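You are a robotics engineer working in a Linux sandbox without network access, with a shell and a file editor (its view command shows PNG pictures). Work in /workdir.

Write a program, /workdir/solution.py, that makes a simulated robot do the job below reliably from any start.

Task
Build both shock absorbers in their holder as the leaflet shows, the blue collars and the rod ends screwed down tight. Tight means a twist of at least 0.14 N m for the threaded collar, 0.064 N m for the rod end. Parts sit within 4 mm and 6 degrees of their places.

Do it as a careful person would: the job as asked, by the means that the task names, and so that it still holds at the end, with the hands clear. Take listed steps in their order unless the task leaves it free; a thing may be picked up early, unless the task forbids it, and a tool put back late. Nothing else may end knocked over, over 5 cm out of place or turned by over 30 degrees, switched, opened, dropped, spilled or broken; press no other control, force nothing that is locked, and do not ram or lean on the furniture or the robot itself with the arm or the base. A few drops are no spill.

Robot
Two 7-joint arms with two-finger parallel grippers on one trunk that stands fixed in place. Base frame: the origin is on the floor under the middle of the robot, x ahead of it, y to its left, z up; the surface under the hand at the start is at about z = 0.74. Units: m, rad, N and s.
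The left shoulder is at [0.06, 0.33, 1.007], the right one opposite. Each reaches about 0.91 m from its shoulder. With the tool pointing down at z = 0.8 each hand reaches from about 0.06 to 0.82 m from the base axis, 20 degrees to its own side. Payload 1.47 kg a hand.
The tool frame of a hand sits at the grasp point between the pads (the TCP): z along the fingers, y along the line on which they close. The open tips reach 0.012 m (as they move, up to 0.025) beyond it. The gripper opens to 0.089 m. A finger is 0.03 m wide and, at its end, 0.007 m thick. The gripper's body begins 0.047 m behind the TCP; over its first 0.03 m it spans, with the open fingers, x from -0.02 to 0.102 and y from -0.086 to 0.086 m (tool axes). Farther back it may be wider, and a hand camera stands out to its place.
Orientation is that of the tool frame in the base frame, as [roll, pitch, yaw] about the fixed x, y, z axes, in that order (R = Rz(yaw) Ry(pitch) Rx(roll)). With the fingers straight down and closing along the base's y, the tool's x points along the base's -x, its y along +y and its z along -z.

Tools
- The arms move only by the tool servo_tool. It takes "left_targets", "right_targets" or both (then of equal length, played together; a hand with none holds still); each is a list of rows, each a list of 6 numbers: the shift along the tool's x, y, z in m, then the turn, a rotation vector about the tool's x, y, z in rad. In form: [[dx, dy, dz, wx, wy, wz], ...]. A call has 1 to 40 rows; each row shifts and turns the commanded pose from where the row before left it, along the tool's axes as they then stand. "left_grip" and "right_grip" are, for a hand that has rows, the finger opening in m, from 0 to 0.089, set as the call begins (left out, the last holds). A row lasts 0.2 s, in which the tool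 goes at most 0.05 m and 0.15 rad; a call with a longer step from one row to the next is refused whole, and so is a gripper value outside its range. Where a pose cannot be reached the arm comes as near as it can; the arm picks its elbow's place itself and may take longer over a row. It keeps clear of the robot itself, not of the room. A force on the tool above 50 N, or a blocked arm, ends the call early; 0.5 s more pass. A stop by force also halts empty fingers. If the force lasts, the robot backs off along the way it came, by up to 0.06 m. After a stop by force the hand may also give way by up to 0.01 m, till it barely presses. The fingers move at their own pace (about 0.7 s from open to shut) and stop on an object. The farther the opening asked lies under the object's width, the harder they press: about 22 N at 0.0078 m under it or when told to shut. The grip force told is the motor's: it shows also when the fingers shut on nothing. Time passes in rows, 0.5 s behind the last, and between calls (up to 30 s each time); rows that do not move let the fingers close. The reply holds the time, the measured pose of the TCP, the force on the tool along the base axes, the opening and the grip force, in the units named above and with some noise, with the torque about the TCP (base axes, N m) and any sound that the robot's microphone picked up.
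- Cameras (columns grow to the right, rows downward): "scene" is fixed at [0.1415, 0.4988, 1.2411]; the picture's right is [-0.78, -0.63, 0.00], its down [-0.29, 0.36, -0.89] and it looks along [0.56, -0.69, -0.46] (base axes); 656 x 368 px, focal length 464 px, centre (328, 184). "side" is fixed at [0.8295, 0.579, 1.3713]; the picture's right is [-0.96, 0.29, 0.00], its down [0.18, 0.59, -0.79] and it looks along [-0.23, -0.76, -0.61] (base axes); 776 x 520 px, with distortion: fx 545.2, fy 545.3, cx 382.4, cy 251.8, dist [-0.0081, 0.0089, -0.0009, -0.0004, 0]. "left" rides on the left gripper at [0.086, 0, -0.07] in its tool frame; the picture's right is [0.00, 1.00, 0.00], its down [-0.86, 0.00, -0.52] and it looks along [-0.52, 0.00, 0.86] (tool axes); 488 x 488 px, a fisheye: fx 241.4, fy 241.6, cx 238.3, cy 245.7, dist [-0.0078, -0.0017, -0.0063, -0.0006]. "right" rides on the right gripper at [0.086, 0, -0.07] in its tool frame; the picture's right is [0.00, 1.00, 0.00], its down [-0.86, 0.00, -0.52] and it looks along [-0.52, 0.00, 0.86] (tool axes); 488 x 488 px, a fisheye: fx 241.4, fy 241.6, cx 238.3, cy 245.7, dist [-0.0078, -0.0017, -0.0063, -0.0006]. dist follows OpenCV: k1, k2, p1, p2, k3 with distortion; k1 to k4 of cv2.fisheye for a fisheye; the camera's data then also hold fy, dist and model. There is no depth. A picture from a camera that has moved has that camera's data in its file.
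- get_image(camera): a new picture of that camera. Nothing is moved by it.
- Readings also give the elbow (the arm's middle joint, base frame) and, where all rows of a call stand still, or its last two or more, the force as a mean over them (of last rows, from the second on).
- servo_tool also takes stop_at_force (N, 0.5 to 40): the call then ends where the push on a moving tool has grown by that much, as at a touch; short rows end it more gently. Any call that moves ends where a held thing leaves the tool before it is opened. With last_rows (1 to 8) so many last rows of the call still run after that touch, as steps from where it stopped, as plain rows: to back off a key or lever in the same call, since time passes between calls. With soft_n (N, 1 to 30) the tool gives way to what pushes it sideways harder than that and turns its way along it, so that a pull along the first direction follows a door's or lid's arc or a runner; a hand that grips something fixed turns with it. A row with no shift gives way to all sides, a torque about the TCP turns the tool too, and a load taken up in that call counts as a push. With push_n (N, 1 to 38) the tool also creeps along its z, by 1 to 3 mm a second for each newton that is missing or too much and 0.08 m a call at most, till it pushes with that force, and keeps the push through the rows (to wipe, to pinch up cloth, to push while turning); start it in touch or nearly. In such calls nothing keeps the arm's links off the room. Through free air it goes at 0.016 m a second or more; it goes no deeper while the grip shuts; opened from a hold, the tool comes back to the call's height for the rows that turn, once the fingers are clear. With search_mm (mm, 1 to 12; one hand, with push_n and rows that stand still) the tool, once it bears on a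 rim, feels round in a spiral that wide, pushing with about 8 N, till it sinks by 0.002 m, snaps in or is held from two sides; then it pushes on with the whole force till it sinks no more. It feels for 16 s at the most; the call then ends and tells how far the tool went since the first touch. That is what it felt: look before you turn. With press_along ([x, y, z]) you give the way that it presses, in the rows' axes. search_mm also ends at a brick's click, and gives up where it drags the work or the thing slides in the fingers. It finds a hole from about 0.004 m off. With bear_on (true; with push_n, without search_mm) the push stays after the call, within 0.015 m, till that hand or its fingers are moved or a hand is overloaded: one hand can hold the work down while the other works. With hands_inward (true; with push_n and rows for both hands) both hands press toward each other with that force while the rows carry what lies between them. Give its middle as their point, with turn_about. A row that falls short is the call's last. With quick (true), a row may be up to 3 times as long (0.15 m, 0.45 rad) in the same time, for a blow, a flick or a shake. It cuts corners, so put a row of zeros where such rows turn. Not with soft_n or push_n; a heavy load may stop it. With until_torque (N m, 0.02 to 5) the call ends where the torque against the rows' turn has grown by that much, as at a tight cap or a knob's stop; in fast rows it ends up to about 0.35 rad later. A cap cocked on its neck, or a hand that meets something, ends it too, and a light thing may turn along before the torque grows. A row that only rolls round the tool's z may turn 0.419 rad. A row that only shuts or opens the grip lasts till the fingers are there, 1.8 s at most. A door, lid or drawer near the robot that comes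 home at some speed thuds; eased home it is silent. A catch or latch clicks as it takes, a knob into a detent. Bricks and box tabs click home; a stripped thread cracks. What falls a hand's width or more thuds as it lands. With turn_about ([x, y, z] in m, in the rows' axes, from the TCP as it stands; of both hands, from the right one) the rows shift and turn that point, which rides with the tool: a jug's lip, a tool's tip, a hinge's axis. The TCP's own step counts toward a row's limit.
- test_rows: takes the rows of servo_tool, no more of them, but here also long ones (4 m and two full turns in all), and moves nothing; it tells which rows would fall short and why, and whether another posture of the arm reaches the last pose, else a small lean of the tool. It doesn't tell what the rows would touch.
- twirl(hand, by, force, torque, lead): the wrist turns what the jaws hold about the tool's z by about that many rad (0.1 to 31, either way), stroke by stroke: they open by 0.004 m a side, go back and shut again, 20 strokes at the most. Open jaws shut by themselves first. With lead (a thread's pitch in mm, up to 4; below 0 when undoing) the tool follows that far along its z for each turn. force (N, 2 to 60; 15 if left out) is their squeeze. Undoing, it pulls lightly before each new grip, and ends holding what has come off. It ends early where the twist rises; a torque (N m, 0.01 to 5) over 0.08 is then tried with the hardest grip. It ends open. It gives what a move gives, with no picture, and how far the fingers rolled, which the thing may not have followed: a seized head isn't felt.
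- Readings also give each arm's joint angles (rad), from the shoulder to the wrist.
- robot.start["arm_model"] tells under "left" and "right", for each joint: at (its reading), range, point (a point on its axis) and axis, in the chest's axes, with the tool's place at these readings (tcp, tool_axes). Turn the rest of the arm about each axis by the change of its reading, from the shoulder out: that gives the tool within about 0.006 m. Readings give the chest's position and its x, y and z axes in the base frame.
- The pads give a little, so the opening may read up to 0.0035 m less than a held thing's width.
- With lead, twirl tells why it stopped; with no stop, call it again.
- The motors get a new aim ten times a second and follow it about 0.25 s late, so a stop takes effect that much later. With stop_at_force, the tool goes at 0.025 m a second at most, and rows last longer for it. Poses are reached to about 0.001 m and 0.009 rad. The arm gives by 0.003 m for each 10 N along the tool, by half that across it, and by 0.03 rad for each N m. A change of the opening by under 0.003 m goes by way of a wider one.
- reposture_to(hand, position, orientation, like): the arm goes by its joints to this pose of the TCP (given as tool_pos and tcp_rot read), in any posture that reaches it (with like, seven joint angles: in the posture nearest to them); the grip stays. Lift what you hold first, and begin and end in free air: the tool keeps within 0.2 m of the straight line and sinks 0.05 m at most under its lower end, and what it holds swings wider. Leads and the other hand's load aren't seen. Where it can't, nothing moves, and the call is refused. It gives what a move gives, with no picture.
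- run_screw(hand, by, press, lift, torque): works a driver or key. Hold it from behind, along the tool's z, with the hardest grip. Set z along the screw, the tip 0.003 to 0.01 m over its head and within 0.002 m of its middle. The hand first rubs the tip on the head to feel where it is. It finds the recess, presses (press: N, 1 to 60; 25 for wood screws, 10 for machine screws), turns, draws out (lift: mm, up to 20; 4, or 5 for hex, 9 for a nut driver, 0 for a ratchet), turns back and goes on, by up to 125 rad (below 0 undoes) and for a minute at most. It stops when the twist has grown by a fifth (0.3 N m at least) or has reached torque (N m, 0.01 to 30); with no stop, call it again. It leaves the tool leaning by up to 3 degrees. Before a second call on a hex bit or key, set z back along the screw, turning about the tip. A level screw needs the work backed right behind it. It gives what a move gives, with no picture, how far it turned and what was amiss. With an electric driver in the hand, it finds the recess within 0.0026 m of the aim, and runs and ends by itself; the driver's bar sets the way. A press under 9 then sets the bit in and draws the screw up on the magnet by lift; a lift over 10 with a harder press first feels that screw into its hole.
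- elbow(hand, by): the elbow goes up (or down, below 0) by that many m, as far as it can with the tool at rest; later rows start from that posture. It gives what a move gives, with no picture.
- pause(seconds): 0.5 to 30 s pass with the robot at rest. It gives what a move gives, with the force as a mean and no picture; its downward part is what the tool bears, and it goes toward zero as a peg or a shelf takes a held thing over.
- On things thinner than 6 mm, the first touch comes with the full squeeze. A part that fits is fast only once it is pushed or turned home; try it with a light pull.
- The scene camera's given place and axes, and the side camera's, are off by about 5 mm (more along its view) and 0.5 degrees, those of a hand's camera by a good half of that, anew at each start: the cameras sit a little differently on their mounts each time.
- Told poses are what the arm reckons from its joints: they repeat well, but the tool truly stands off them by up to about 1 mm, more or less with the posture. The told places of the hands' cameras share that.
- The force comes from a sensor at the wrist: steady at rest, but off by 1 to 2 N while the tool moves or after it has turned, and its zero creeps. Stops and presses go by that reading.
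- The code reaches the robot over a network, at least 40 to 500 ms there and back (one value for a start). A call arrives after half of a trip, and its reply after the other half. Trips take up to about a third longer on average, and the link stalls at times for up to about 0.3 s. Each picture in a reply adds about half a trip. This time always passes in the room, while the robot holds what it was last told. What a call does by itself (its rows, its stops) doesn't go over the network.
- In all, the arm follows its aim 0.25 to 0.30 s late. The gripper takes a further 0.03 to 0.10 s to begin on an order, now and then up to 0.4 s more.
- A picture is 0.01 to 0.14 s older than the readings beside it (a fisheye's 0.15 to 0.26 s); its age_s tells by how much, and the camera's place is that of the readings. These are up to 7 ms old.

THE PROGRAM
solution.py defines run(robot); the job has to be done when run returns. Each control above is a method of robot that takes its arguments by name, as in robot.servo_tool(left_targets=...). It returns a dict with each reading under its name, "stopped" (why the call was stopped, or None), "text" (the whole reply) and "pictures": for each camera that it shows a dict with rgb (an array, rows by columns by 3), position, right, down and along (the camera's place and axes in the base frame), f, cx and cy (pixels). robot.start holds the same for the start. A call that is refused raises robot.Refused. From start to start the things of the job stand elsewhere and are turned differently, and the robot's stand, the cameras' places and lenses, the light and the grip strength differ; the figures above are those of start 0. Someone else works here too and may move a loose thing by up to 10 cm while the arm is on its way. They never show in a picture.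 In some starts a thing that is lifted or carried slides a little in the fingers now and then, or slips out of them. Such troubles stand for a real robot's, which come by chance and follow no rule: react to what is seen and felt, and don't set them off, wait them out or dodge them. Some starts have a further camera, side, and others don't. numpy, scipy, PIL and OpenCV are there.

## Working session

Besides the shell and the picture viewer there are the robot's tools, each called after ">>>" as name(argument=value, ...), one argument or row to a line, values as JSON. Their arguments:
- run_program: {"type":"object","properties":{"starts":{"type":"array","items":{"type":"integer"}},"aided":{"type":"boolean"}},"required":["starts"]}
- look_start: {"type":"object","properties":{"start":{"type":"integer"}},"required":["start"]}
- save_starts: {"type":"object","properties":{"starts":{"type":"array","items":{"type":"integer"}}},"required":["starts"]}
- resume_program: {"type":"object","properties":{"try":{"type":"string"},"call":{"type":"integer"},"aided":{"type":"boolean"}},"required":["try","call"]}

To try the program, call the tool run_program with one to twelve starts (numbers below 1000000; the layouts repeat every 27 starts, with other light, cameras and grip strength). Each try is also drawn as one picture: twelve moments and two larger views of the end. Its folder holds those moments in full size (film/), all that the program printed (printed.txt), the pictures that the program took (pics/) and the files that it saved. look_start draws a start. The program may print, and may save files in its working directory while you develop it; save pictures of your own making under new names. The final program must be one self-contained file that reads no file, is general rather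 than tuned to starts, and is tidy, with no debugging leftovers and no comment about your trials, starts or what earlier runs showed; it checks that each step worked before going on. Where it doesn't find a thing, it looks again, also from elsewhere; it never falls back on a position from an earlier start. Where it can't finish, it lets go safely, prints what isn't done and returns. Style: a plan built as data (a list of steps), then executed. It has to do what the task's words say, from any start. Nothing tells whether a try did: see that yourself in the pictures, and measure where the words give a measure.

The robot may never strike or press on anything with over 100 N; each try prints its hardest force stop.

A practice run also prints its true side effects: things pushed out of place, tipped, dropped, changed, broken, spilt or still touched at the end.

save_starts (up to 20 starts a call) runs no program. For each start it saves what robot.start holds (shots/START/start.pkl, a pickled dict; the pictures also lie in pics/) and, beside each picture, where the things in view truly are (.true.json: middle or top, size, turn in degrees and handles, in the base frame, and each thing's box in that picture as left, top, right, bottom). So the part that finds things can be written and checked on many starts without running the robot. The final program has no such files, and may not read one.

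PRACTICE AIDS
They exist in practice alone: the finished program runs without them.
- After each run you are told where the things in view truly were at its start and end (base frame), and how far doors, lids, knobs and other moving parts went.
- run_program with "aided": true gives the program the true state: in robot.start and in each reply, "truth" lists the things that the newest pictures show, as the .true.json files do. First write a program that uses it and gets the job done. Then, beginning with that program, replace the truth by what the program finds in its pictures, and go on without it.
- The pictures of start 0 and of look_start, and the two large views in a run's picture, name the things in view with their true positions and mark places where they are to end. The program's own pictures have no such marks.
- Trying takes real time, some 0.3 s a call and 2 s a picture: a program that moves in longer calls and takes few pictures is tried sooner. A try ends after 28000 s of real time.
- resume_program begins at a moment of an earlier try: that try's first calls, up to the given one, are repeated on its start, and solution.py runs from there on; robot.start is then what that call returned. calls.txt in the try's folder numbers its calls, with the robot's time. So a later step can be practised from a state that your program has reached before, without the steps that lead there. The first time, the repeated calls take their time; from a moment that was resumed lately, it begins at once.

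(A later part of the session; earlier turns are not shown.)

View /workdir/tmp/a.png

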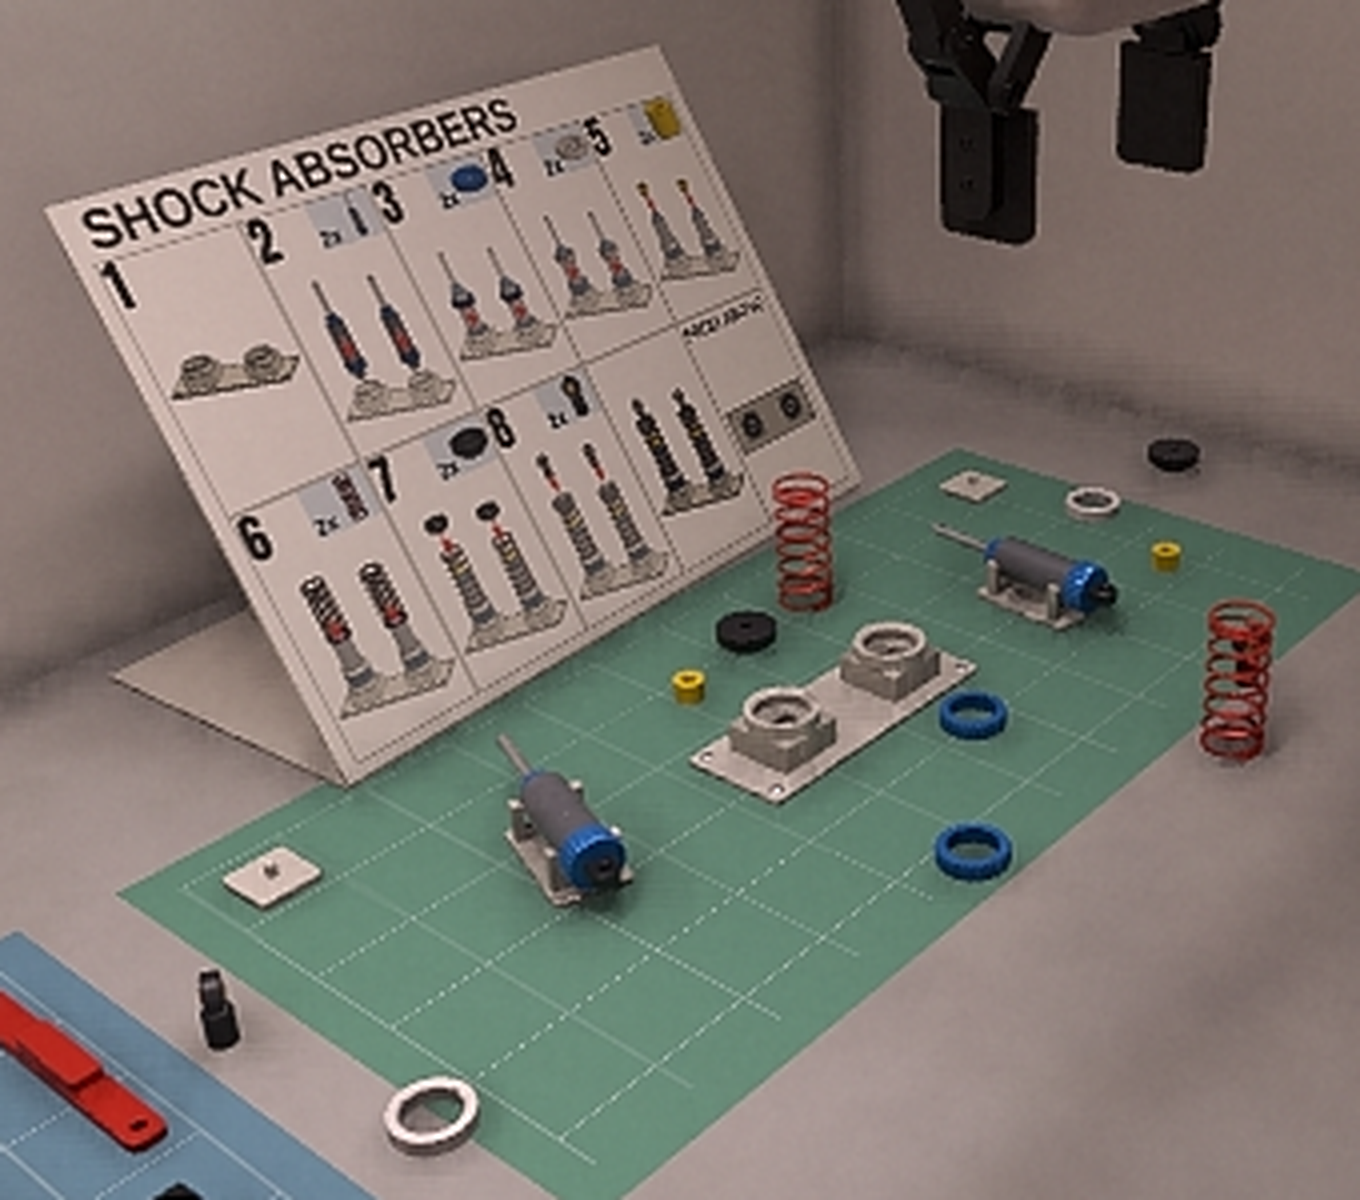

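View /workdir/tmp/b.png

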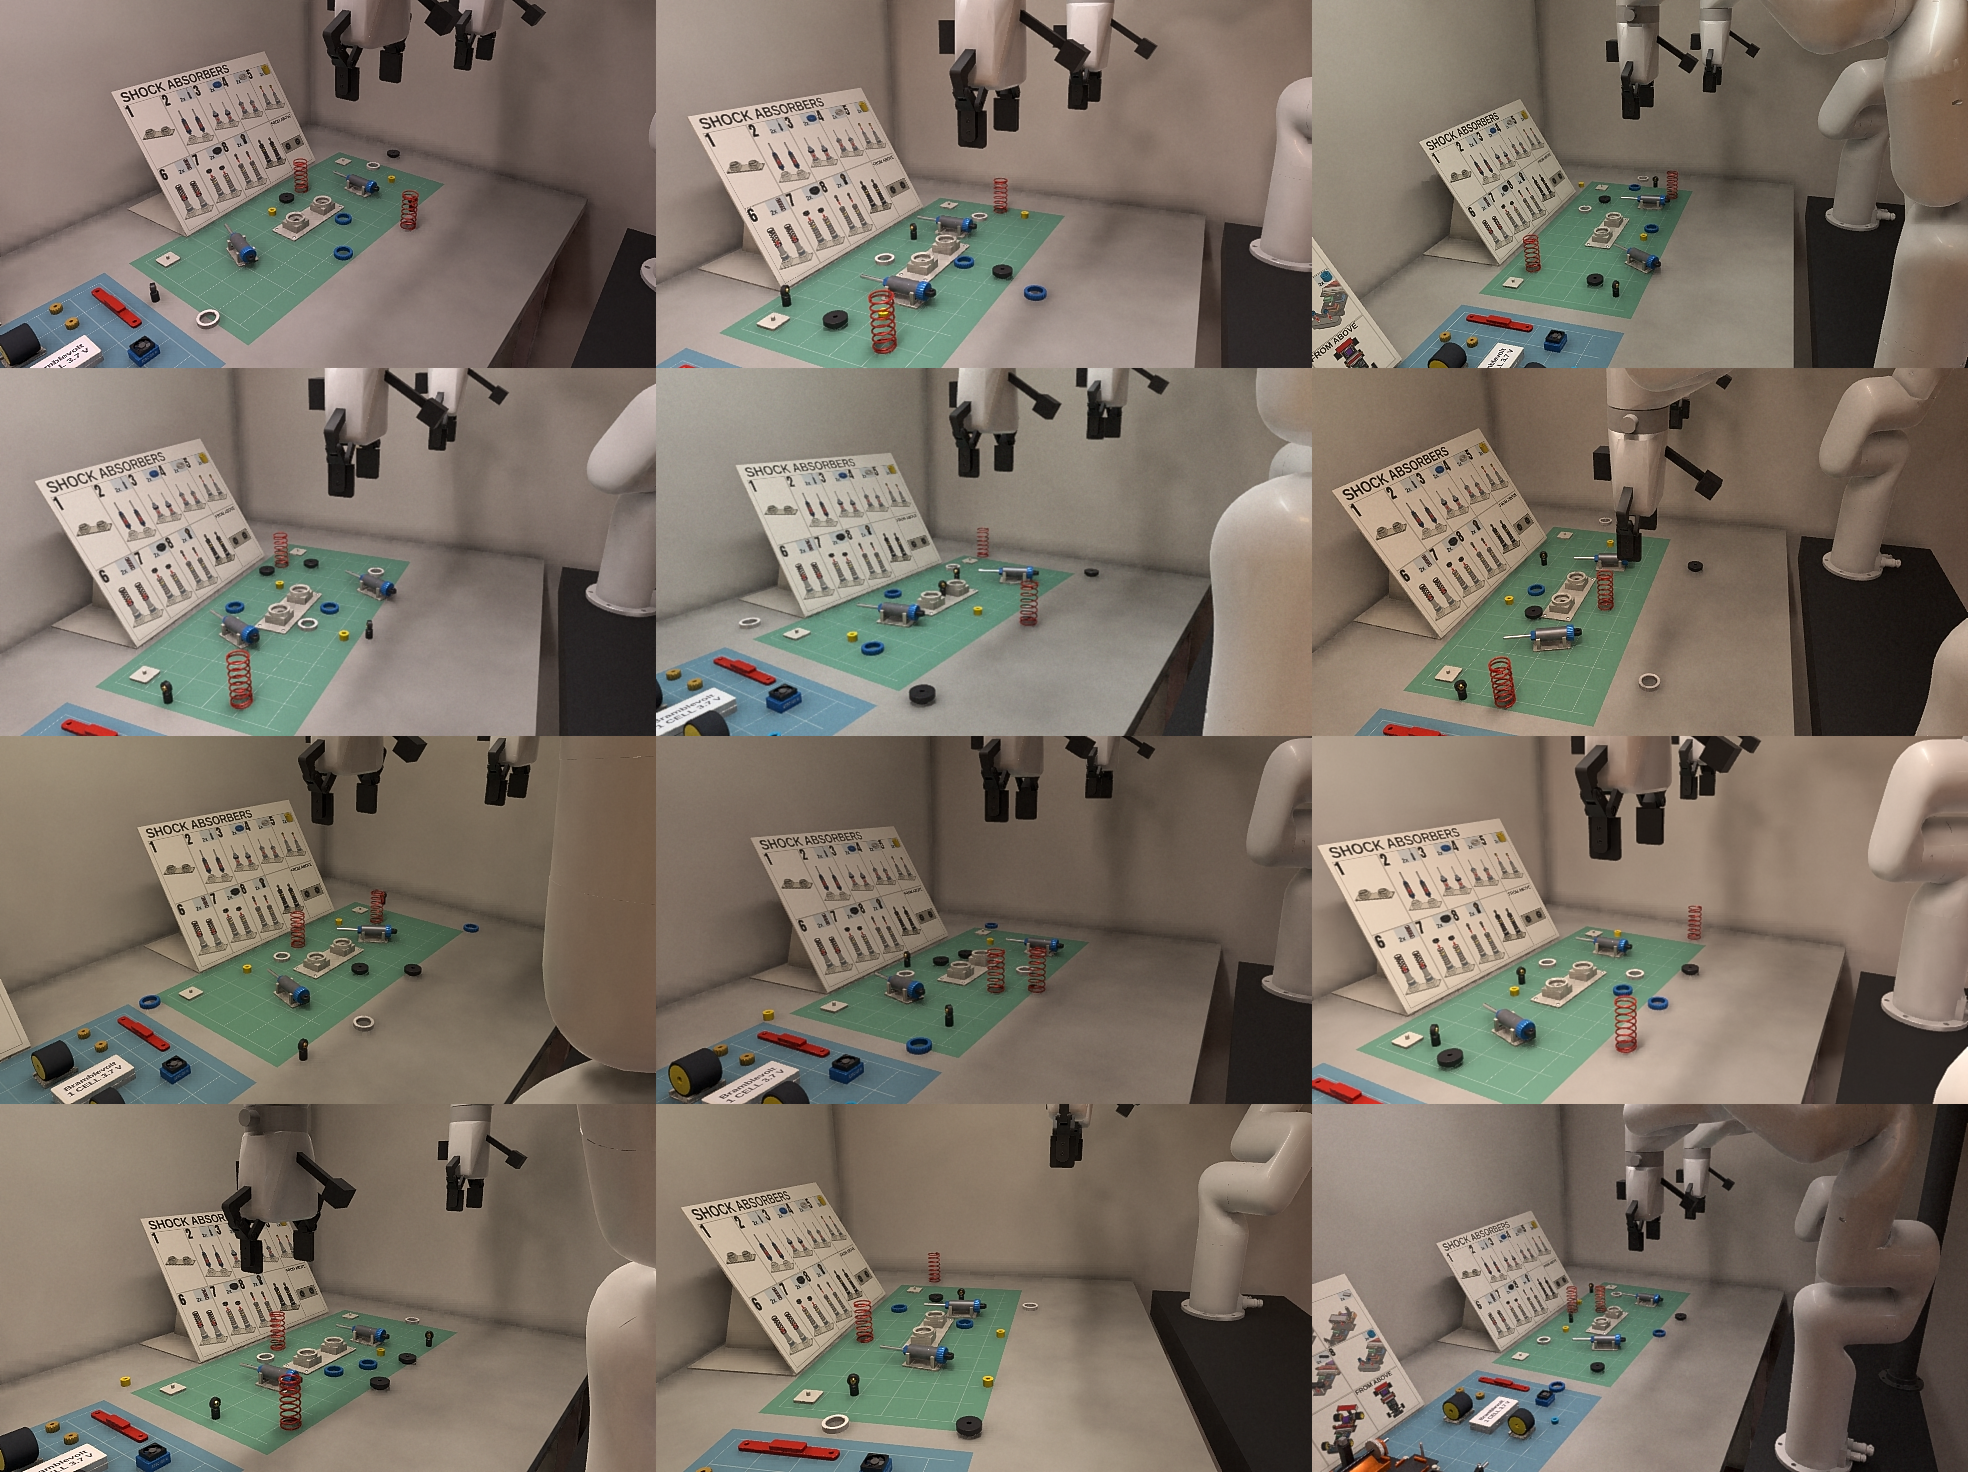

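View /workdir/runs/003_start1/pics/000_side.png

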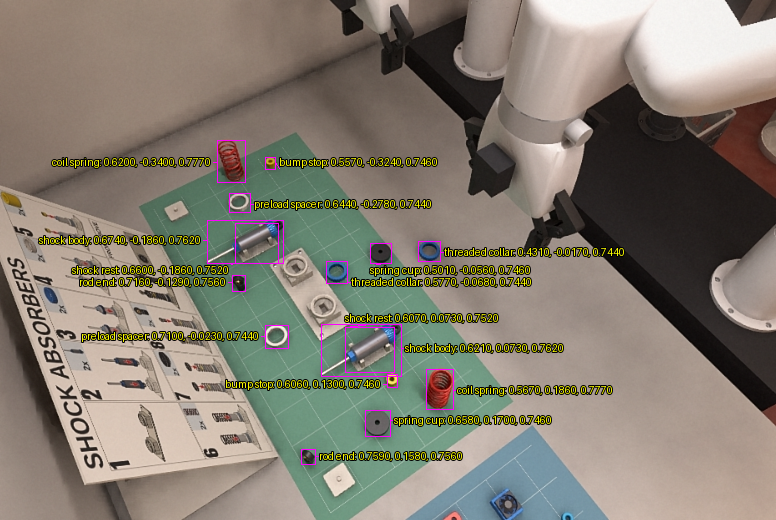

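```bash
cd /workdir; cat > tmp/stat.py <<'E'
import json,glob,pickle,numpy as np
def truth(s):
    T={}
    for f in glob.glob(f'shots/{s}/pics/*.true.json'):
        for t in json.load(open(f))['things']:
            T[(t['name'],tuple(t.get('centre',t.get('top',[]))))]=t
    return list(T.values())
if __name__=='__main__':
  for s in range(40):
    T=truth(s)
    d=pickle.load(open(f'shots/{s}/start.pkl','rb'))
    print(s,len(T),list(d['pictures']),[ (p['rgb'].shape[:2],p['f'],p.get('model')) for p in d['pictures'].values()], d['chest position'])
    if s<29: print('   ',' '.join(f"{t['name'].split()[-1]}({t['centre'][0]:.3f},{t['centre'][1]:.3f},{t['foot_top_z'][0]:.3f}"+(f",y{t['yaw']:.0f}" if 'shock' in t['name'] else '')+(f",T{t['tilt']}" if t['tilt'] and 'body' not in t['name'] else '')+")" for t in sorted(T,key=lambda t:t['name'])))
E
python3 tmp/stat.py
```

```text
0 16 ['scene', 'right', 'left', 'side'] [((368, 656), 464.3, None), ((488, 488), 241.4, 'fisheye'), ((488, 488), 241.4, 'fisheye'), ((520, 776), 545.2, 'radial')] [0.0001, 0.0001, 1.007]
    stop(0.754,-0.077,0.740) stop(0.636,-0.356,0.740) spring(0.776,-0.194,0.740) spring(0.507,-0.209,0.740) spacer(0.613,0.204,0.740) spacer(0.712,-0.393,0.740) end(0.717,0.226,0.740) end(0.532,-0.267,0.740) body(0.711,0.054,0.748,y-110) body(0.683,-0.274,0.748,y-94) rest(0.669,-0.273,0.740,y-94) rest(0.698,0.059,0.740,y-110) cup(0.768,-0.136,0.740) cup(0.708,-0.482,0.740) collar(0.552,-0.054,0.740) collar(0.622,-0.147,0.740)
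1 16 ['scene', 'right', 'left', 'side'] [((368, 656), 505.5, None), ((488, 488), 241.4, 'fisheye'), ((488, 488), 241.4, 'fisheye'), ((520, 776), 590.1, 'radial')] [0.0, 0.0001, 1.007]
    stop(0.606,0.130,0.740) stop(0.557,-0.324,0.740) spring(0.567,0.186,0.740) spring(0.620,-0.340,0.740) spacer(0.710,-0.023,0.740) spacer(0.644,-0.278,0.740) end(0.759,0.158,0.740) end(0.716,-0.129,0.740) body(0.621,0.073,0.748,y-91) body(0.674,-0.186,0.748,y-90) rest(0.607,0.073,0.740,y-91) rest(0.660,-0.186,0.740,y-90) cup(0.658,0.170,0.740) cup(0.501,-0.056,0.740) collar(0.431,-0.017,0.740) collar(0.577,-0.068,0.740)
2 16 ['scene', 'right', 'left', 'side'] [((368, 656), 505.5, None), ((488, 488), 241.4, 'fisheye'), ((488, 488), 241.4, 'fisheye'), ((520, 776), 580.0, 'radial')] [0.0001, 0.0002, 1.007]
    stop(0.538,-0.097,0.740) stop(0.805,-0.372,0.740) spring(0.728,0.089,0.740) spring(0.528,-0.361,0.740) spacer(0.730,-0.213,0.740) spacer(0.642,-0.468,0.740) end(0.529,0.138,0.740) end(0.592,-0.424,0.740) body(0.525,0.011,0.748,y-117) body(0.584,-0.280,0.748,y-83) rest(0.512,0.017,0.740,y-117) rest(0.570,-0.282,0.740,y-83) cup(0.582,0.107,0.740) cup(0.699,-0.281,0.740) collar(0.532,-0.148,0.740) collar(0.647,-0.393,0.740)
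3 16 ['scene', 'right', 'left', 'side'] [((368, 656), 505.5, None), ((488, 488), 241.4, 'fisheye'), ((488, 488), 241.4, 'fisheye'), ((520, 776), 708.3, 'radial')] [-0.0001, -0.0, 1.0071]
    stop(0.503,-0.006,0.740) stop(0.693,-0.139,0.740) spring(0.576,0.199,0.740) spring(0.742,-0.242,0.740) spacer(0.576,-0.020,0.740) spacer(0.533,-0.276,0.740) end(0.670,0.236,0.740) end(0.466,-0.026,0.740) body(0.680,0.053,0.748,y-112) body(0.520,-0.193,0.748,y-115) rest(0.508,-0.187,0.740,y-115) rest(0.667,0.058,0.740,y-112) cup(0.750,-0.189,0.740) cup(0.678,-0.260,0.740) collar(0.728,-0.026,0.740) collar(0.563,-0.089,0.740)
4 16 ['scene', 'right', 'left', 'side'] [((368, 656), 505.5, None), ((488, 488), 241.4, 'fisheye'), ((488, 488), 241.4, 'fisheye'), ((520, 776), 708.3, 'radial')] [0.0001, -0.0, 1.007]
    stop(0.648,0.168,0.740) stop(0.537,-0.035,0.740) spring(0.439,-0.047,0.740) spring(0.742,-0.386,0.740) spacer(0.844,0.217,0.740) spacer(0.741,-0.249,0.740) end(0.642,-0.072,0.744) end(0.678,-0.174,0.740) body(0.651,0.073,0.748,y-77) body(0.584,-0.237,0.748,y-66) rest(0.638,0.070,0.740,y-77) rest(0.571,-0.243,0.740,y-66) cup(0.441,0.251,0.740) cup(0.442,-0.372,0.740) collar(0.593,0.180,0.740) collar(0.735,-0.029,0.740)
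5 16 ['scene', 'right', 'left', 'side'] [((368, 656), 505.5, None), ((488, 488), 241.4, 'fisheye'), ((488, 488), 241.4, 'fisheye'), ((520, 776), 708.3, 'radial')] [-0.0, -0.0001, 1.007]
    stop(0.739,-0.014,0.740) stop(0.615,-0.300,0.740) spring(0.625,0.234,0.740) spring(0.551,-0.047,0.740) spacer(0.421,0.146,0.740) spacer(0.666,-0.425,0.740) end(0.692,0.242,0.740) end(0.734,-0.176,0.740) body(0.622,0.093,0.748,y-69) body(0.599,-0.197,0.748,y-78) rest(0.608,0.088,0.740,y-69) controller(0.580,0.350,0.740) cup(0.674,0.016,0.740) cup(0.400,-0.234,0.740) collar(0.705,-0.064,0.740) collar(0.874,-0.351,0.740)
6 16 ['scene', 'right', 'left', 'side'] [((368, 656), 505.5, None), ((488, 488), 241.4, 'fisheye'), ((488, 488), 241.4, 'fisheye'), ((520, 776), 587.8, 'radial')] [-0.0001, -0.0001, 1.0072]
    stop(0.725,-0.020,0.740) stop(0.730,-0.321,0.740) spring(0.728,-0.172,0.740) spring(0.671,-0.392,0.740) spacer(0.444,-0.013,0.740) spacer(0.711,-0.103,0.740) end(0.465,0.111,0.740) end(0.723,-0.503,0.740) body(0.606,-0.007,0.748,y-105) body(0.631,-0.293,0.748,y-57) rest(0.593,-0.004,0.740,y-105) rest(0.619,-0.301,0.740,y-57) cup(0.553,-0.157,0.740) cup(0.470,-0.217,0.740) collar(0.769,0.166,0.740) collar(0.471,-0.489,0.740)
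7 16 ['scene', 'right', 'left', 'side'] [((368, 656), 505.5, None), ((488, 488), 241.4, 'fisheye'), ((488, 488), 241.4, 'fisheye'), ((520, 776), 708.3, 'radial')] [-0.0001, -0.0001, 1.007]
    stop(0.802,0.179,0.740) stop(0.683,-0.348,0.740) spring(0.478,-0.123,0.740) spring(0.542,-0.088,0.740) spacer(0.532,-0.198,0.740) spacer(0.725,-0.072,0.740) end(0.542,0.071,0.740) end(0.758,-0.124,0.740) body(0.683,0.006,0.748,y-106) body(0.567,-0.333,0.748,y-86) rest(0.553,-0.334,0.740,y-86) rest(0.669,0.010,0.740,y-106) cup(0.705,-0.166,0.740) cup(0.683,-0.231,0.740) collar(0.540,0.152,0.740) collar(0.751,-0.491,0.740)
8 16 ['scene', 'right', 'left', 'side'] [((368, 656), 505.5, None), ((488, 488), 241.4, 'fisheye'), ((488, 488), 241.4, 'fisheye'), ((520, 776), 538.6, 'radial')] [-0.0001, -0.0001, 1.0071]
    stop(0.701,-0.090,0.740) stop(0.686,-0.440,0.740) spring(0.446,-0.025,0.740) spring(0.521,-0.505,0.740) spacer(0.728,-0.223,0.740) spacer(0.546,-0.251,0.740) end(0.696,0.089,0.740) end(0.719,-0.132,0.740) body(0.627,0.014,0.748,y-107) body(0.663,-0.336,0.748,y-88) rest(0.649,-0.337,0.740,y-88) rest(0.614,0.018,0.740,y-107) cup(0.642,0.114,0.740) cup(0.458,-0.312,0.740) collar(0.458,-0.162,0.740) collar(0.534,-0.179,0.740)
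9 16 ['scene', 'right', 'left', 'side'] [((368, 656), 505.5, None), ((488, 488), 241.4, 'fisheye'), ((488, 488), 241.4, 'fisheye'), ((520, 776), 532.2, 'radial')] [0.0001, -0.0, 1.0071]
    stop(0.824,0.236,0.740) stop(0.547,-0.146,0.740) spring(0.506,0.173,0.740) spring(0.737,-0.054,0.740) spacer(0.711,0.010,0.740) spacer(0.598,-0.376,0.740) end(0.610,0.222,0.740) end(0.494,-0.250,0.740) body(0.629,0.086,0.748,y-86) body(0.624,-0.195,0.748,y-90) rest(0.615,0.085,0.740,y-86) controller(0.580,0.350,0.740) cup(0.470,-0.014,0.740) cup(0.486,-0.142,0.740) collar(0.535,-0.079,0.740) collar(0.567,-0.016,0.740)
10 16 ['scene', 'right', 'left', 'side'] [((368, 656), 490.0, None), ((488, 488), 241.4, 'fisheye'), ((488, 488), 241.4, 'fisheye'), ((520, 776), 708.3, 'radial')] [0.0001, -0.0, 1.0071]
    stop(0.488,0.072,0.740) stop(0.494,-0.120,0.740) spring(0.743,-0.065,0.740) spring(0.715,-0.466,0.740) spacer(0.669,0.215,0.740) spacer(0.450,-0.289,0.740) end(0.679,0.131,0.740) end(0.609,-0.308,0.740) body(0.618,0.017,0.748,y-98) body(0.605,-0.222,0.748,y-86) rest(0.604,0.019,0.740,y-98) rest(0.591,-0.223,0.740,y-86) cup(0.493,0.198,0.740) cup(0.669,-0.307,0.740) collar(0.732,-0.231,0.740) collar(0.572,-0.162,0.740)
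11 16 ['scene', 'right', 'left', 'side'] [((368, 656), 505.5, None), ((488, 488), 241.4, 'fisheye'), ((488, 488), 241.4, 'fisheye'), ((520, 776), 635.3, 'radial')] [0.0, 0.0001, 1.0069]
    stop(0.712,0.032,0.740) stop(0.771,-0.157,0.740) spring(0.762,-0.098,0.740) spring(0.687,-0.131,0.740) spacer(0.732,0.109,0.740) spacer(0.694,-0.262,0.740) end(0.728,-0.027,0.740) end(0.783,-0.262,0.740) body(0.586,0.085,0.748,y-70) body(0.593,-0.230,0.748,y-91) rest(0.579,-0.230,0.740,y-91) rest(0.573,0.080,0.740,y-70) cup(0.538,0.193,0.740) cup(0.448,-0.155,0.740) collar(0.584,0.296,0.740) collar(0.471,-0.037,0.740)
12 16 ['scene', 'right', 'left', 'side'] [((368, 656), 484.2, None), ((488, 488), 241.4, 'fisheye'), ((488, 488), 241.4, 'fisheye'), ((520, 776), 536.6, 'radial')] [-0.0001, -0.0001, 1.007]
    stop(0.533,0.131,0.740) stop(0.668,-0.193,0.740) spring(0.633,0.197,0.740) spring(0.701,0.000,0.740) spacer(0.536,0.208,0.740) spacer(0.662,-0.273,0.740) end(0.611,0.243,0.740) end(0.604,-0.074,0.744) body(0.514,0.072,0.748,y-96) body(0.570,-0.180,0.748,y-87) rest(0.500,0.073,0.740,y-96) rest(0.556,-0.180,0.740,y-87) cup(0.541,-0.118,0.740) cup(0.697,-0.094,0.740) collar(0.664,0.281,0.740) collar(0.591,-0.361,0.740)
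13 16 ['scene', 'right', 'left', 'side'] [((368, 656), 505.5, None), ((488, 488), 241.4, 'fisheye'), ((488, 488), 241.4, 'fisheye'), ((520, 776), 708.3, 'radial')] [0.0, -0.0001, 1.0072]
    stop(0.828,0.302,0.740) stop(0.607,-0.336,0.740) spring(0.668,0.194,0.740) spring(0.569,-0.382,0.740) spacer(0.724,0.138,0.740) spacer(0.731,-0.042,0.740) end(0.519,0.181,0.740) end(0.697,-0.212,0.740) body(0.531,0.044,0.748,y-69) body(0.601,-0.196,0.748,y-104) rest(0.587,-0.192,0.740,y-104) rest(0.518,0.039,0.740,y-69) cup(0.612,0.212,0.740) cup(0.451,-0.210,0.740) collar(0.868,0.245,0.740) collar(0.687,0.058,0.740)
14 16 ['scene', 'right', 'left', 'side'] [((368, 656), 505.5, None), ((488, 488), 241.4, 'fisheye'), ((488, 488), 241.4, 'fisheye'), ((520, 776), 500.7, 'radial')] [0.0001, 0.0001, 1.0071]
    stop(0.840,0.269,0.740) stop(0.557,-0.155,0.740) spring(0.635,0.172,0.740) spring(0.700,0.016,0.740) spacer(0.729,-0.077,0.740) spacer(0.535,-0.325,0.740) end(0.701,0.156,0.740) end(0.620,-0.166,0.740) body(0.637,0.076,0.748,y-81) body(0.637,-0.235,0.748,y-77) rest(0.623,0.074,0.740,y-81) rest(0.623,-0.238,0.740,y-77) cup(0.565,-0.076,0.740) cup(0.661,-0.390,0.740) collar(0.563,0.154,0.740) collar(0.436,-0.304,0.740)
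15 16 ['scene', 'right', 'left', 'side'] [((368, 656), 505.5, None), ((488, 488), 241.4, 'fisheye'), ((488, 488), 241.4, 'fisheye'), ((520, 776), 708.3, 'radial')] [0.0, 0.0002, 1.0069]
    stop(0.646,0.160,0.740) stop(0.688,-0.274,0.740) spring(0.686,0.068,0.740) spring(0.732,-0.028,0.740) wheel(0.565,0.455,0.743,T90) spacer(0.800,0.224,0.740) spacer(0.474,-0.089,0.740) end(0.562,-0.056,0.740) end(0.733,-0.129,0.740) body(0.546,0.099,0.748,y-80) body(0.528,-0.178,0.748,y-103) rest(0.514,-0.175,0.740,y-103) cup(0.753,0.059,0.740) cup(0.574,-0.369,0.740) collar(0.627,0.221,0.740) collar(0.743,-0.201,0.740)
16 16 ['scene', 'right', 'left', 'side'] [((368, 656), 505.5, None), ((488, 488), 241.4, 'fisheye'), ((488, 488), 241.4, 'fisheye'), ((520, 776), 507.3, 'radial')] [0.0, 0.0001, 1.0069]
    stop(0.616,-0.007,0.740) stop(0.705,-0.358,0.740) spring(0.699,-0.185,0.740) spring(0.723,-0.277,0.740) block(0.740,-0.422,0.740) spacer(0.452,-0.226,0.740) spacer(0.750,-0.366,0.740) end(0.711,-0.135,0.740) end(0.491,-0.116,0.740) body(0.715,-0.033,0.748,y-85) body(0.604,-0.332,0.748,y-83) rest(0.590,-0.334,0.740,y-83) cup(0.688,0.128,0.740) cup(0.562,-0.445,0.740) collar(0.689,0.048,0.740) collar(0.514,-0.524,0.740)
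17 16 ['scene', 'right', 'left', 'side'] [((368, 656), 505.5, None), ((488, 488), 241.4, 'fisheye'), ((488, 488), 241.4, 'fisheye'), ((520, 776), 708.3, 'radial')] [0.0, 0.0001, 1.007]
    stop(0.679,0.073,0.740) stop(0.537,-0.140,0.740) spring(0.717,0.281,0.740) spring(0.681,0.118,0.740) spacer(0.827,0.282,0.740) spacer(0.442,-0.218,0.740) chassis(0.626,0.660,0.765) end(0.446,0.073,0.740) end(0.495,-0.120,0.740) body(0.560,0.092,0.748,y-88) body(0.627,-0.187,0.748,y-90) rest(0.613,-0.187,0.740,y-90) cup(0.568,0.003,0.740) cup(0.614,-0.267,0.740) collar(0.681,0.205,0.740) collar(0.719,-0.103,0.740)
18 16 ['scene', 'right', 'left', 'side'] [((368, 656), 505.5, None), ((488, 488), 241.4, 'fisheye'), ((488, 488), 241.4, 'fisheye'), ((520, 776), 597.7, 'radial')] [0.0001, 0.0001, 1.007]
    stop(0.453,0.029,0.740) stop(0.695,-0.179,0.740) spring(0.839,0.290,0.740) spring(0.677,-0.133,0.740) spacer(0.561,0.288,0.740) spacer(0.551,-0.062,0.740) end(0.634,-0.063,0.744) end(0.596,-0.278,0.740) body(0.645,0.094,0.748,y-111) body(0.550,-0.173,0.748,y-105) rest(0.632,0.099,0.740,y-111) rest(0.536,-0.169,0.740,y-105) cup(0.537,0.142,0.740) cup(0.470,-0.063,0.740) collar(0.651,0.212,0.740) collar(0.669,-0.262,0.740)
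19 16 ['scene', 'right', 'left', 'side'] [((368, 656), 474.8, None), ((488, 488), 241.4, 'fisheye'), ((488, 488), 241.4, 'fisheye'), ((520, 776), 708.3, 'radial')] [0.0, -0.0, 1.007]
    stop(0.665,0.239,0.740) stop(0.452,-0.075,0.740) spring(0.720,-0.145,0.740) spring(0.458,-0.311,0.740) spacer(0.518,-0.079,0.740) spacer(0.701,-0.047,0.740) end(0.740,0.011,0.740) end(0.812,-0.307,0.740) body(0.656,0.059,0.748,y-97) body(0.620,-0.206,0.748,y-111) rest(0.607,-0.201,0.740,y-111) rest(0.642,0.060,0.740,y-97) cup(0.491,0.261,0.740) cup(0.757,-0.236,0.740) collar(0.584,0.202,0.740) collar(0.445,-0.182,0.740)
20 16 ['scene', 'right', 'left', 'side'] [((368, 656), 490.0, None), ((488, 488), 241.4, 'fisheye'), ((488, 488), 241.4, 'fisheye'), ((520, 776), 708.3, 'radial')] [-0.0001, 0.0001, 1.0069]
    stop(0.593,0.152,0.740) stop(0.564,-0.381,0.740) spring(0.657,0.133,0.740) spring(0.507,-0.373,0.740) collar(0.525,0.405,0.740) spacer(0.734,-0.005,0.740) spacer(0.508,-0.018,0.740) end(0.733,0.275,0.740) end(0.625,-0.293,0.740) body(0.710,0.057,0.748,y-102) body(0.614,-0.207,0.748,y-90) controller(0.580,0.350,0.740) cup(0.503,0.231,0.740) cup(0.424,-0.146,0.740) collar(0.518,0.112,0.740) collar(0.726,-0.236,0.740)
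21 16 ['scene', 'right', 'left', 'side'] [((368, 656), 505.5, None), ((488, 488), 241.4, 'fisheye'), ((488, 488), 241.4, 'fisheye'), ((520, 776), 583.6, 'radial')] [-0.0, -0.0, 1.0069]
    stop(0.559,-0.065,0.740) stop(0.619,-0.467,0.740) spring(0.573,0.214,0.740) spring(0.711,-0.175,0.740) spacer(0.465,-0.024,0.740) spacer(0.727,-0.115,0.740) end(0.643,-0.125,0.744) end(0.642,-0.396,0.740) body(0.632,0.011,0.748,y-65) body(0.643,-0.233,0.748,y-81) rest(0.620,0.005,0.740,y-65) rest(0.630,-0.235,0.740,y-81) cup(0.505,-0.118,0.740) cup(0.534,-0.267,0.740) collar(0.735,-0.023,0.740) collar(0.540,-0.444,0.740)
22 16 ['scene', 'right', 'left', 'side'] [((368, 656), 505.5, None), ((488, 488), 241.4, 'fisheye'), ((488, 488), 241.4, 'fisheye'), ((520, 776), 708.3, 'radial')] [-0.0001, 0.0001, 1.007]
    stop(0.612,0.186,0.740) stop(0.593,-0.276,0.740) spring(0.756,0.069,0.740) spring(0.750,0.010,0.740) spacer(0.560,0.019,0.740) spacer(0.678,0.019,0.740) end(0.456,0.152,0.740) end(0.711,-0.108,0.740) body(0.635,0.116,0.748,y-70) body(0.686,-0.189,0.748,y-97) rest(0.622,0.112,0.740,y-70) controller(0.580,0.350,0.740) cup(0.666,0.237,0.740) cup(0.436,-0.290,0.740) collar(0.432,0.012,0.740) collar(0.511,-0.054,0.740)
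23 16 ['scene', 'right', 'left', 'side'] [((368, 656), 505.5, None), ((488, 488), 241.4, 'fisheye'), ((488, 488), 241.4, 'fisheye'), ((520, 776), 514.4, 'radial')] [-0.0001, 0.0, 1.0069]
    stop(0.648,0.120,0.740) stop(0.694,-0.409,0.740) spring(0.748,0.002,0.740) spring(0.538,-0.364,0.740) spacer(0.635,0.272,0.740) spacer(0.453,-0.310,0.740) end(0.672,0.164,0.740) end(0.664,-0.355,0.740) body(0.510,-0.042,0.748,y-111) body(0.594,-0.228,0.748,y-77) rest(0.497,-0.037,0.740,y-111) controller(0.580,0.350,0.740) cup(0.696,0.094,0.740) cup(0.750,-0.177,0.740) collar(0.598,0.148,0.740) collar(0.718,-0.115,0.740)
24 16 ['scene', 'right', 'left', 'side'] [((368, 656), 505.5, None), ((488, 488), 241.4, 'fisheye'), ((488, 488), 241.4, 'fisheye'), ((520, 776), 708.3, 'radial')] [-0.0001, 0.0002, 1.0069]
    stop(0.377,0.184,0.740) stop(0.483,-0.103,0.740) spring(0.568,0.185,0.740) spring(0.486,-0.283,0.740) spacer(0.656,0.178,0.740) spacer(0.566,-0.277,0.740) end(0.813,0.275,0.740) end(0.748,-0.114,0.740) body(0.597,0.060,0.748,y-61) body(0.668,-0.191,0.748,y-83) rest(0.585,0.053,0.740,y-61) rest(0.654,-0.193,0.740,y-83) cup(0.604,0.274,0.740) cup(0.546,-0.029,0.740) collar(0.723,-0.009,0.740) collar(0.804,-0.363,0.740)
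25 16 ['scene', 'right', 'left', 'side'] [((368, 656), 505.5, None), ((488, 488), 241.4, 'fisheye'), ((488, 488), 241.4, 'fisheye'), ((520, 776), 583.7, 'radial')] [-0.0001, -0.0, 1.0069]
    stop(0.697,0.282,0.740) stop(0.793,-0.359,0.740) spring(0.676,-0.130,0.740) spring(0.549,0.017,0.740) spacer(0.654,0.226,0.740) spacer(0.563,-0.369,0.740) end(0.564,0.126,0.740) end(0.686,-0.273,0.740) body(0.663,0.122,0.748,y-75) body(0.526,-0.177,0.748,y-94) rest(0.512,-0.176,0.740,y-94) rest(0.650,0.119,0.740,y-75) cup(0.477,0.193,0.740) cup(0.510,-0.280,0.740) collar(0.499,-0.076,0.740) collar(0.662,-0.220,0.740)
26 16 ['scene', 'right', 'left', 'side'] [((368, 656), 464.2, None), ((488, 488), 241.4, 'fisheye'), ((488, 488), 241.4, 'fisheye'), ((520, 776), 708.3, 'radial')] [0.0002, -0.0, 1.007]
    stop(0.514,0.004,0.740) stop(0.761,-0.209,0.740) spring(0.764,0.117,0.740) spring(0.718,0.034,0.740) spacer(0.625,0.252,0.740) spacer(0.520,-0.378,0.740) end(0.735,-0.139,0.740) end(0.687,-0.400,0.740) body(0.607,0.118,0.748,y-75) body(0.628,-0.227,0.748,y-115) rest(0.593,0.115,0.740,y-75) controller(0.580,0.350,0.740) cup(0.514,-0.050,0.740) cup(0.676,-0.333,0.740) collar(0.685,0.244,0.740) collar(0.495,-0.294,0.740)
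27 16 ['scene', 'right', 'left', 'side'] [((368, 656), 459.5, None), ((488, 488), 241.4, 'fisheye'), ((488, 488), 241.4, 'fisheye'), ((520, 776), 688.5, 'radial')] [0.0001, 0.0001, 1.0069]
    stop(0.754,-0.077,0.740) stop(0.636,-0.356,0.740) spring(0.776,-0.194,0.740) spring(0.507,-0.209,0.740) spacer(0.613,0.204,0.740) spacer(0.712,-0.393,0.740) end(0.717,0.226,0.740) end(0.532,-0.267,0.740) body(0.711,0.054,0.748,y-110) body(0.683,-0.274,0.748,y-94) rest(0.669,-0.273,0.740,y-94) rest(0.698,0.059,0.740,y-110) cup(0.768,-0.136,0.740) cup(0.708,-0.482,0.740) collar(0.552,-0.054,0.740) collar(0.622,-0.147,0.740)
28 16 ['scene', 'right', 'left', 'side'] [((368, 656), 505.5, None), ((488, 488), 241.4, 'fisheye'), ((488, 488), 241.4, 'fisheye'), ((520, 776), 617.2, 'radial')] [-0.0001, -0.0001, 1.0069]
    stop(0.606,0.130,0.740) stop(0.557,-0.324,0.740) spring(0.567,0.185,0.740) spring(0.620,-0.340,0.740) spacer(0.710,-0.023,0.740) spacer(0.644,-0.279,0.740) end(0.759,0.158,0.740) end(0.716,-0.129,0.740) body(0.621,0.073,0.748,y-91) body(0.674,-0.187,0.748,y-90) rest(0.607,0.073,0.740,y-91) controller(0.580,0.350,0.740) cup(0.658,0.170,0.740) cup(0.501,-0.056,0.740) collar(0.431,-0.017,0.740) collar(0.577,-0.068,0.740)
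29 16 ['scene', 'right', 'left', 'side'] [((368, 656), 477.7, None), ((488, 488), 241.4, 'fisheye'), ((488, 488), 241.4, 'fisheye'), ((520, 776), 594.0, 'radial')] [-0.0001, -0.0003, 1.007]
30 16 ['scene', 'right', 'left', 'side'] [((368, 656), 505.5, None), ((488, 488), 241.4, 'fisheye'), ((488, 488), 241.4, 'fisheye'), ((520, 776), 708.3, 'radial')] [-0.0, -0.0002, 1.0068]
31 16 ['scene', 'right', 'left', 'side'] [((368, 656), 505.5, None), ((488, 488), 241.4, 'fisheye'), ((488, 488), 241.4, 'fisheye'), ((520, 776), 708.3, 'radial')] [-0.0001, -0.0, 1.0073]
32 16 ['scene', 'right', 'left', 'side'] [((368, 656), 505.5, None), ((488, 488), 241.4, 'fisheye'), ((488, 488), 241.4, 'fisheye'), ((520, 776), 708.3, 'radial')] [-0.0, 0.0001, 1.007]
33 16 ['scene', 'right', 'left', 'side'] [((368, 656), 505.5, None), ((488, 488), 241.4, 'fisheye'), ((488, 488), 241.4, 'fisheye'), ((520, 776), 552.7, 'radial')] [-0.0, 0.0003, 1.0069]
34 16 ['scene', 'right', 'left', 'side'] [((368, 656), 505.5, None), ((488, 488), 241.4, 'fisheye'), ((488, 488), 241.4, 'fisheye'), ((520, 776), 671.0, 'radial')] [-0.0002, -0.0, 1.007]
35 16 ['scene', 'right', 'left', 'side'] [((368, 656), 482.6, None), ((488, 488), 241.4, 'fisheye'), ((488, 488), 241.4, 'fisheye'), ((520, 776), 516.0, 'radial')] [-0.0002, 0.0001, 1.0071]
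36 16 ['scene', 'right', 'left', 'side'] [((368, 656), 505.5, None), ((488, 488), 241.4, 'fisheye'), ((488, 488), 241.4, 'fisheye'), ((520, 776), 581.2, 'radial')] [-0.0, -0.0001, 1.0071]
37 16 ['scene', 'right', 'left', 'side'] [((368, 656), 505.5, None), ((488, 488), 241.4, 'fisheye'), ((488, 488), 241.4, 'fisheye'), ((520, 776), 708.3, 'radial')] [0.0, 0.0001, 1.007]
38 16 ['scene', 'right', 'left', 'side'] [((368, 656), 505.5, None), ((488, 488), 241.4, 'fisheye'), ((488, 488), 241.4, 'fisheye'), ((520, 776), 708.3, 'radial')] [0.0, -0.0003, 1.0069]
39 16 ['scene', 'right', 'left', 'side'] [((368, 656), 496.8, None), ((488, 488), 241.4, 'fisheye'), ((488, 488), 241.4, 'fisheye'), ((520, 776), 501.6, 'radial')] [0.0, 0.0001, 1.0071]
```

```bash
cd /workdir; mkdir -p dev; cat > dev/cam.py <<'E'
import numpy as np, cv2, json
from PIL import Image
def load(png):
    p=json.load(open(png[:-4]+'.json'))
    for k in ('position','right','down','along'): p[k]=np.array(p[k],float)
    p['rgb']=np.array(Image.open(png).convert('RGB'))
    return p
def KR(p):
    K=np.array([[p['f'],0,p['cx']],[0,p.get('fy',p['f']),p['cy']],[0,0,1.]])
    R=np.stack([p['right'],p['down'],p['along']],1)
    u,_,v=np.linalg.svd(R)
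    return K,u@v
def rays(p,uv):
    K,R=KR(p); uv=np.asarray(uv,float).reshape(-1,1,2)
    if p.get('model')=='fisheye':
        n=cv2.fisheye.undistortPoints(uv,K,np.array(p['dist'],float))
    else:
        n=cv2.undistortPoints(uv,K,np.array(p.get('dist',[0,0,0,0,0]),float))
    d=np.c_[n.reshape(-1,2),np.ones(len(n))]@R.T
    return d/np.linalg.norm(d,axis=1,keepdims=True)
def proj(p,X):
    K,R=KR(p); X=np.asarray(X,float); sh=X.shape[:-1]
    c=(X.reshape(-1,3)-p['position'])@R
    if p.get('model')=='fisheye':
        r=np.hypot(c[:,0],c[:,1])+1e-12; t=np.arctan2(r,c[:,2]); k=p['dist']
        td=t*(1+k[0]*t**2+k[1]*t**4+k[2]*t**6+k[3]*t**8)
        uv=np.c_[K[0,0]*c[:,0]/r*td+K[0,2],K[1,1]*c[:,1]/r*td+K[1,2]]
    else:
        uv=cv2.projectPoints(c,np.zeros(3),np.zeros(3),K,np.array(p.get('dist',[0,0,0,0,0]),float))[0].reshape(-1,2)
    return uv.reshape(sh+(2,))
def onz(p,uv,z):
    d=rays(p,uv); return p['position']+d*((z-p['position'][2])/d[:,2:3])
def tri(obs):
    A=np.zeros((3,3));b=np.zeros(3)
    for p,uv in obs:
        d=rays(p,uv)[0]; M=np.eye(3)-np.outer(d,d); A+=M; b+=M@p['position']
    return np.linalg.solve(A,b)
def plane(p,o,ex,ey,w,h,res):
    u,v=np.meshgrid(np.arange(w)*res,np.arange(h)*res)
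    X=np.asarray(o)+u[...,None]*np.asarray(ex)+v[...,None]*np.asarray(ey)
    m=proj(p,X).astype(np.float32)
    return cv2.remap(p['rgb'],m[...,0],m[...,1],cv2.INTER_CUBIC)
E
python3 -c "
import sys; sys.path.insert(0,'dev')
from cam import *
a=load('shots/0/pics/000_scene.png');b=load('shots/0/pics/000_side.png')
print(onz(a,[(187,236),(315,160)],.74), onz(b,[(285,397)],.74))
print(tri([(a,(111,91)),(b,(112,287))]),tri([(a,(264,51)),(b,(118,121))]))
print(tri([(a,(295.5,217)),(b,(356,296))]),tri([(a,(322.5,200)),(b,(344,265))]))
"
```

```text
[[ 0.82556693  0.0839445   0.74      ]
 [ 0.863077   -0.34339199  0.74      ]] [[0.82004051 0.08026562 0.74      ]]
[0.97097301 0.10027595 1.00307331] [ 0.99143659 -0.30699687  1.00920414]
[ 0.67752636 -0.06526373  0.76772942] [ 0.67734544 -0.14773094  0.76934359]
```

```bash
cd /workdir; cat > dev/lib0.py <<'E'
import numpy as np, cv2, pickle
from scipy.spatial.transform import Rotation as Rot
DOWN=np.diag([-1.,1.,-1.])
def Rz(a): return Rot.from_rotvec([0,0,a]).as_matrix()
def Ry(a): return Rot.from_rotvec([0,a,0]).as_matrix()
def Rx(a): return Rot.from_rotvec([a,0,0]).as_matrix()
rad=np.radians
class Bot:
    def __init__(s,robot):
        s.r=robot; s.last=robot.start; s.n=0
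    def pose(s,h):
        return np.array(s.last[h+'_tool_pos']),Rot.from_euler('xyz',s.last[h+'_tcp_rot']).as_matrix()
    def call(s,name,**k):
        r=getattr(s.r,name)(**k)
        if 'left_tool_pos' in r: s.last=r
        return r
    def rows(s,h,way,step=0.04,turn=0.13):
        p,R=s.pose(h); out=[]
        for q,Q in way:
            q=np.array(q,float); Q=R if Q is None else Q
            w=Rot.from_matrix(R.T@Q).as_rotvec()
            n=int(max(1,np.ceil(np.linalg.norm(q-p)/step),np.ceil(np.linalg.norm(w)/turn)))
            d=(q-p)/n
            for i in range(n):
                out.append([float(v) for v in np.r_[R.T@d,w/n]]); R=R@Rot.from_rotvec(w/n).as_matrix()
            p=q
        return out
    def go(s,h,q,Q=None,grip=None,step=0.04,turn=0.13,still=0,**k):
        return s.path(h,[(q,Q)],grip,step,turn,still,**k)
    def path(s,h,way,grip=None,step=0.04,turn=0.13,still=0,**k):
        rows=s.rows(h,way,step,turn)+[[0.]*6]*still
        for i in range(0,len(rows),40):
            a={h+'_targets':rows[i:i+40]}
            if grip is not None: a[h+'_grip']=grip
            r=s.call('servo_tool',**a,**k)
            if r['stopped']: print('  stopped:',r['stopped']); break
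        return r
    def grip(s,h,w,n=1,**k):
        return s.call('servo_tool',**{h+'_targets':[[0.]*6]*n,h+'_grip':w},**k)
    def pic(s,c):
        r=s.call('get_image',camera=c); return r['pictures'][c]
    def show(s,h,tag=''):
        l=s.last; print(tag,'t',l['clock'],'p',l[h+'_tool_pos'],'r',l[h+'_tcp_rot'],'F',l[h+'_wrist_force'],'T',l[h+'_wrist_torque'],'w',l[h+'_gripper_width'],l[h+'_finger_force'],'q',l[h+'_joint angles'])
E
cat > dev/e1.py <<'E'
def run(robot):
    import os,sys
    print(os.getcwd(), [a for a in dir(robot) if not a.startswith('_')])
    b=Bot(robot)
    r=b.go('left',[0.40,0.25,1.05])
    print(r['text']); print(r.keys(), r['pictures'].keys())
    print(r.get('truth'))
    R=Ry(rad(-55))@DOWN
    b.go('right',[0.6,-0.25,1.0],R)
    n=np.array([np.cos(rad(30)),0,-0.5])
    for z in (0.985,0.875):
      for y in ((-0.27,-0.19,-0.11,-0.03) if z>0.9 else (0.02,-0.06,-0.14,-0.22,-0.28)):
        x=0.82+(0.08-y)*0.06+(z-0.74)*np.tan(rad(30))
        b.go('right',np.array([x,y,z])-0.045*n,R,still=2); b.show('right')
        r=b.call('get_image',camera='right')
    print(r['text']); print(r.keys())
    b.go('right',[0.70,-0.2,0.95],R)
    for p in ([0.70,-0.106,0.88],[0.76,-0.066,0.80],[0.70,-0.066,0.80]):
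        b.go('right',p,DOWN,still=2); b.show('right'); b.pic('right')
    b.go('right',[0.7,-0.066,0.88])
    b.go('right',[0.74,0.054,0.88])
    b.go('right',[0.76,0.054,0.81],Rz(rad(-20))@DOWN,still=2); b.pic('right')
    b.go('right',[0.70,0.059,0.81],Rz(rad(-20))@DOWN,still=2); b.pic('right')
    b.pic('scene');b.pic('side')
E
cat dev/lib0.py dev/e1.py > solution.py
```

```text
(no output)
```

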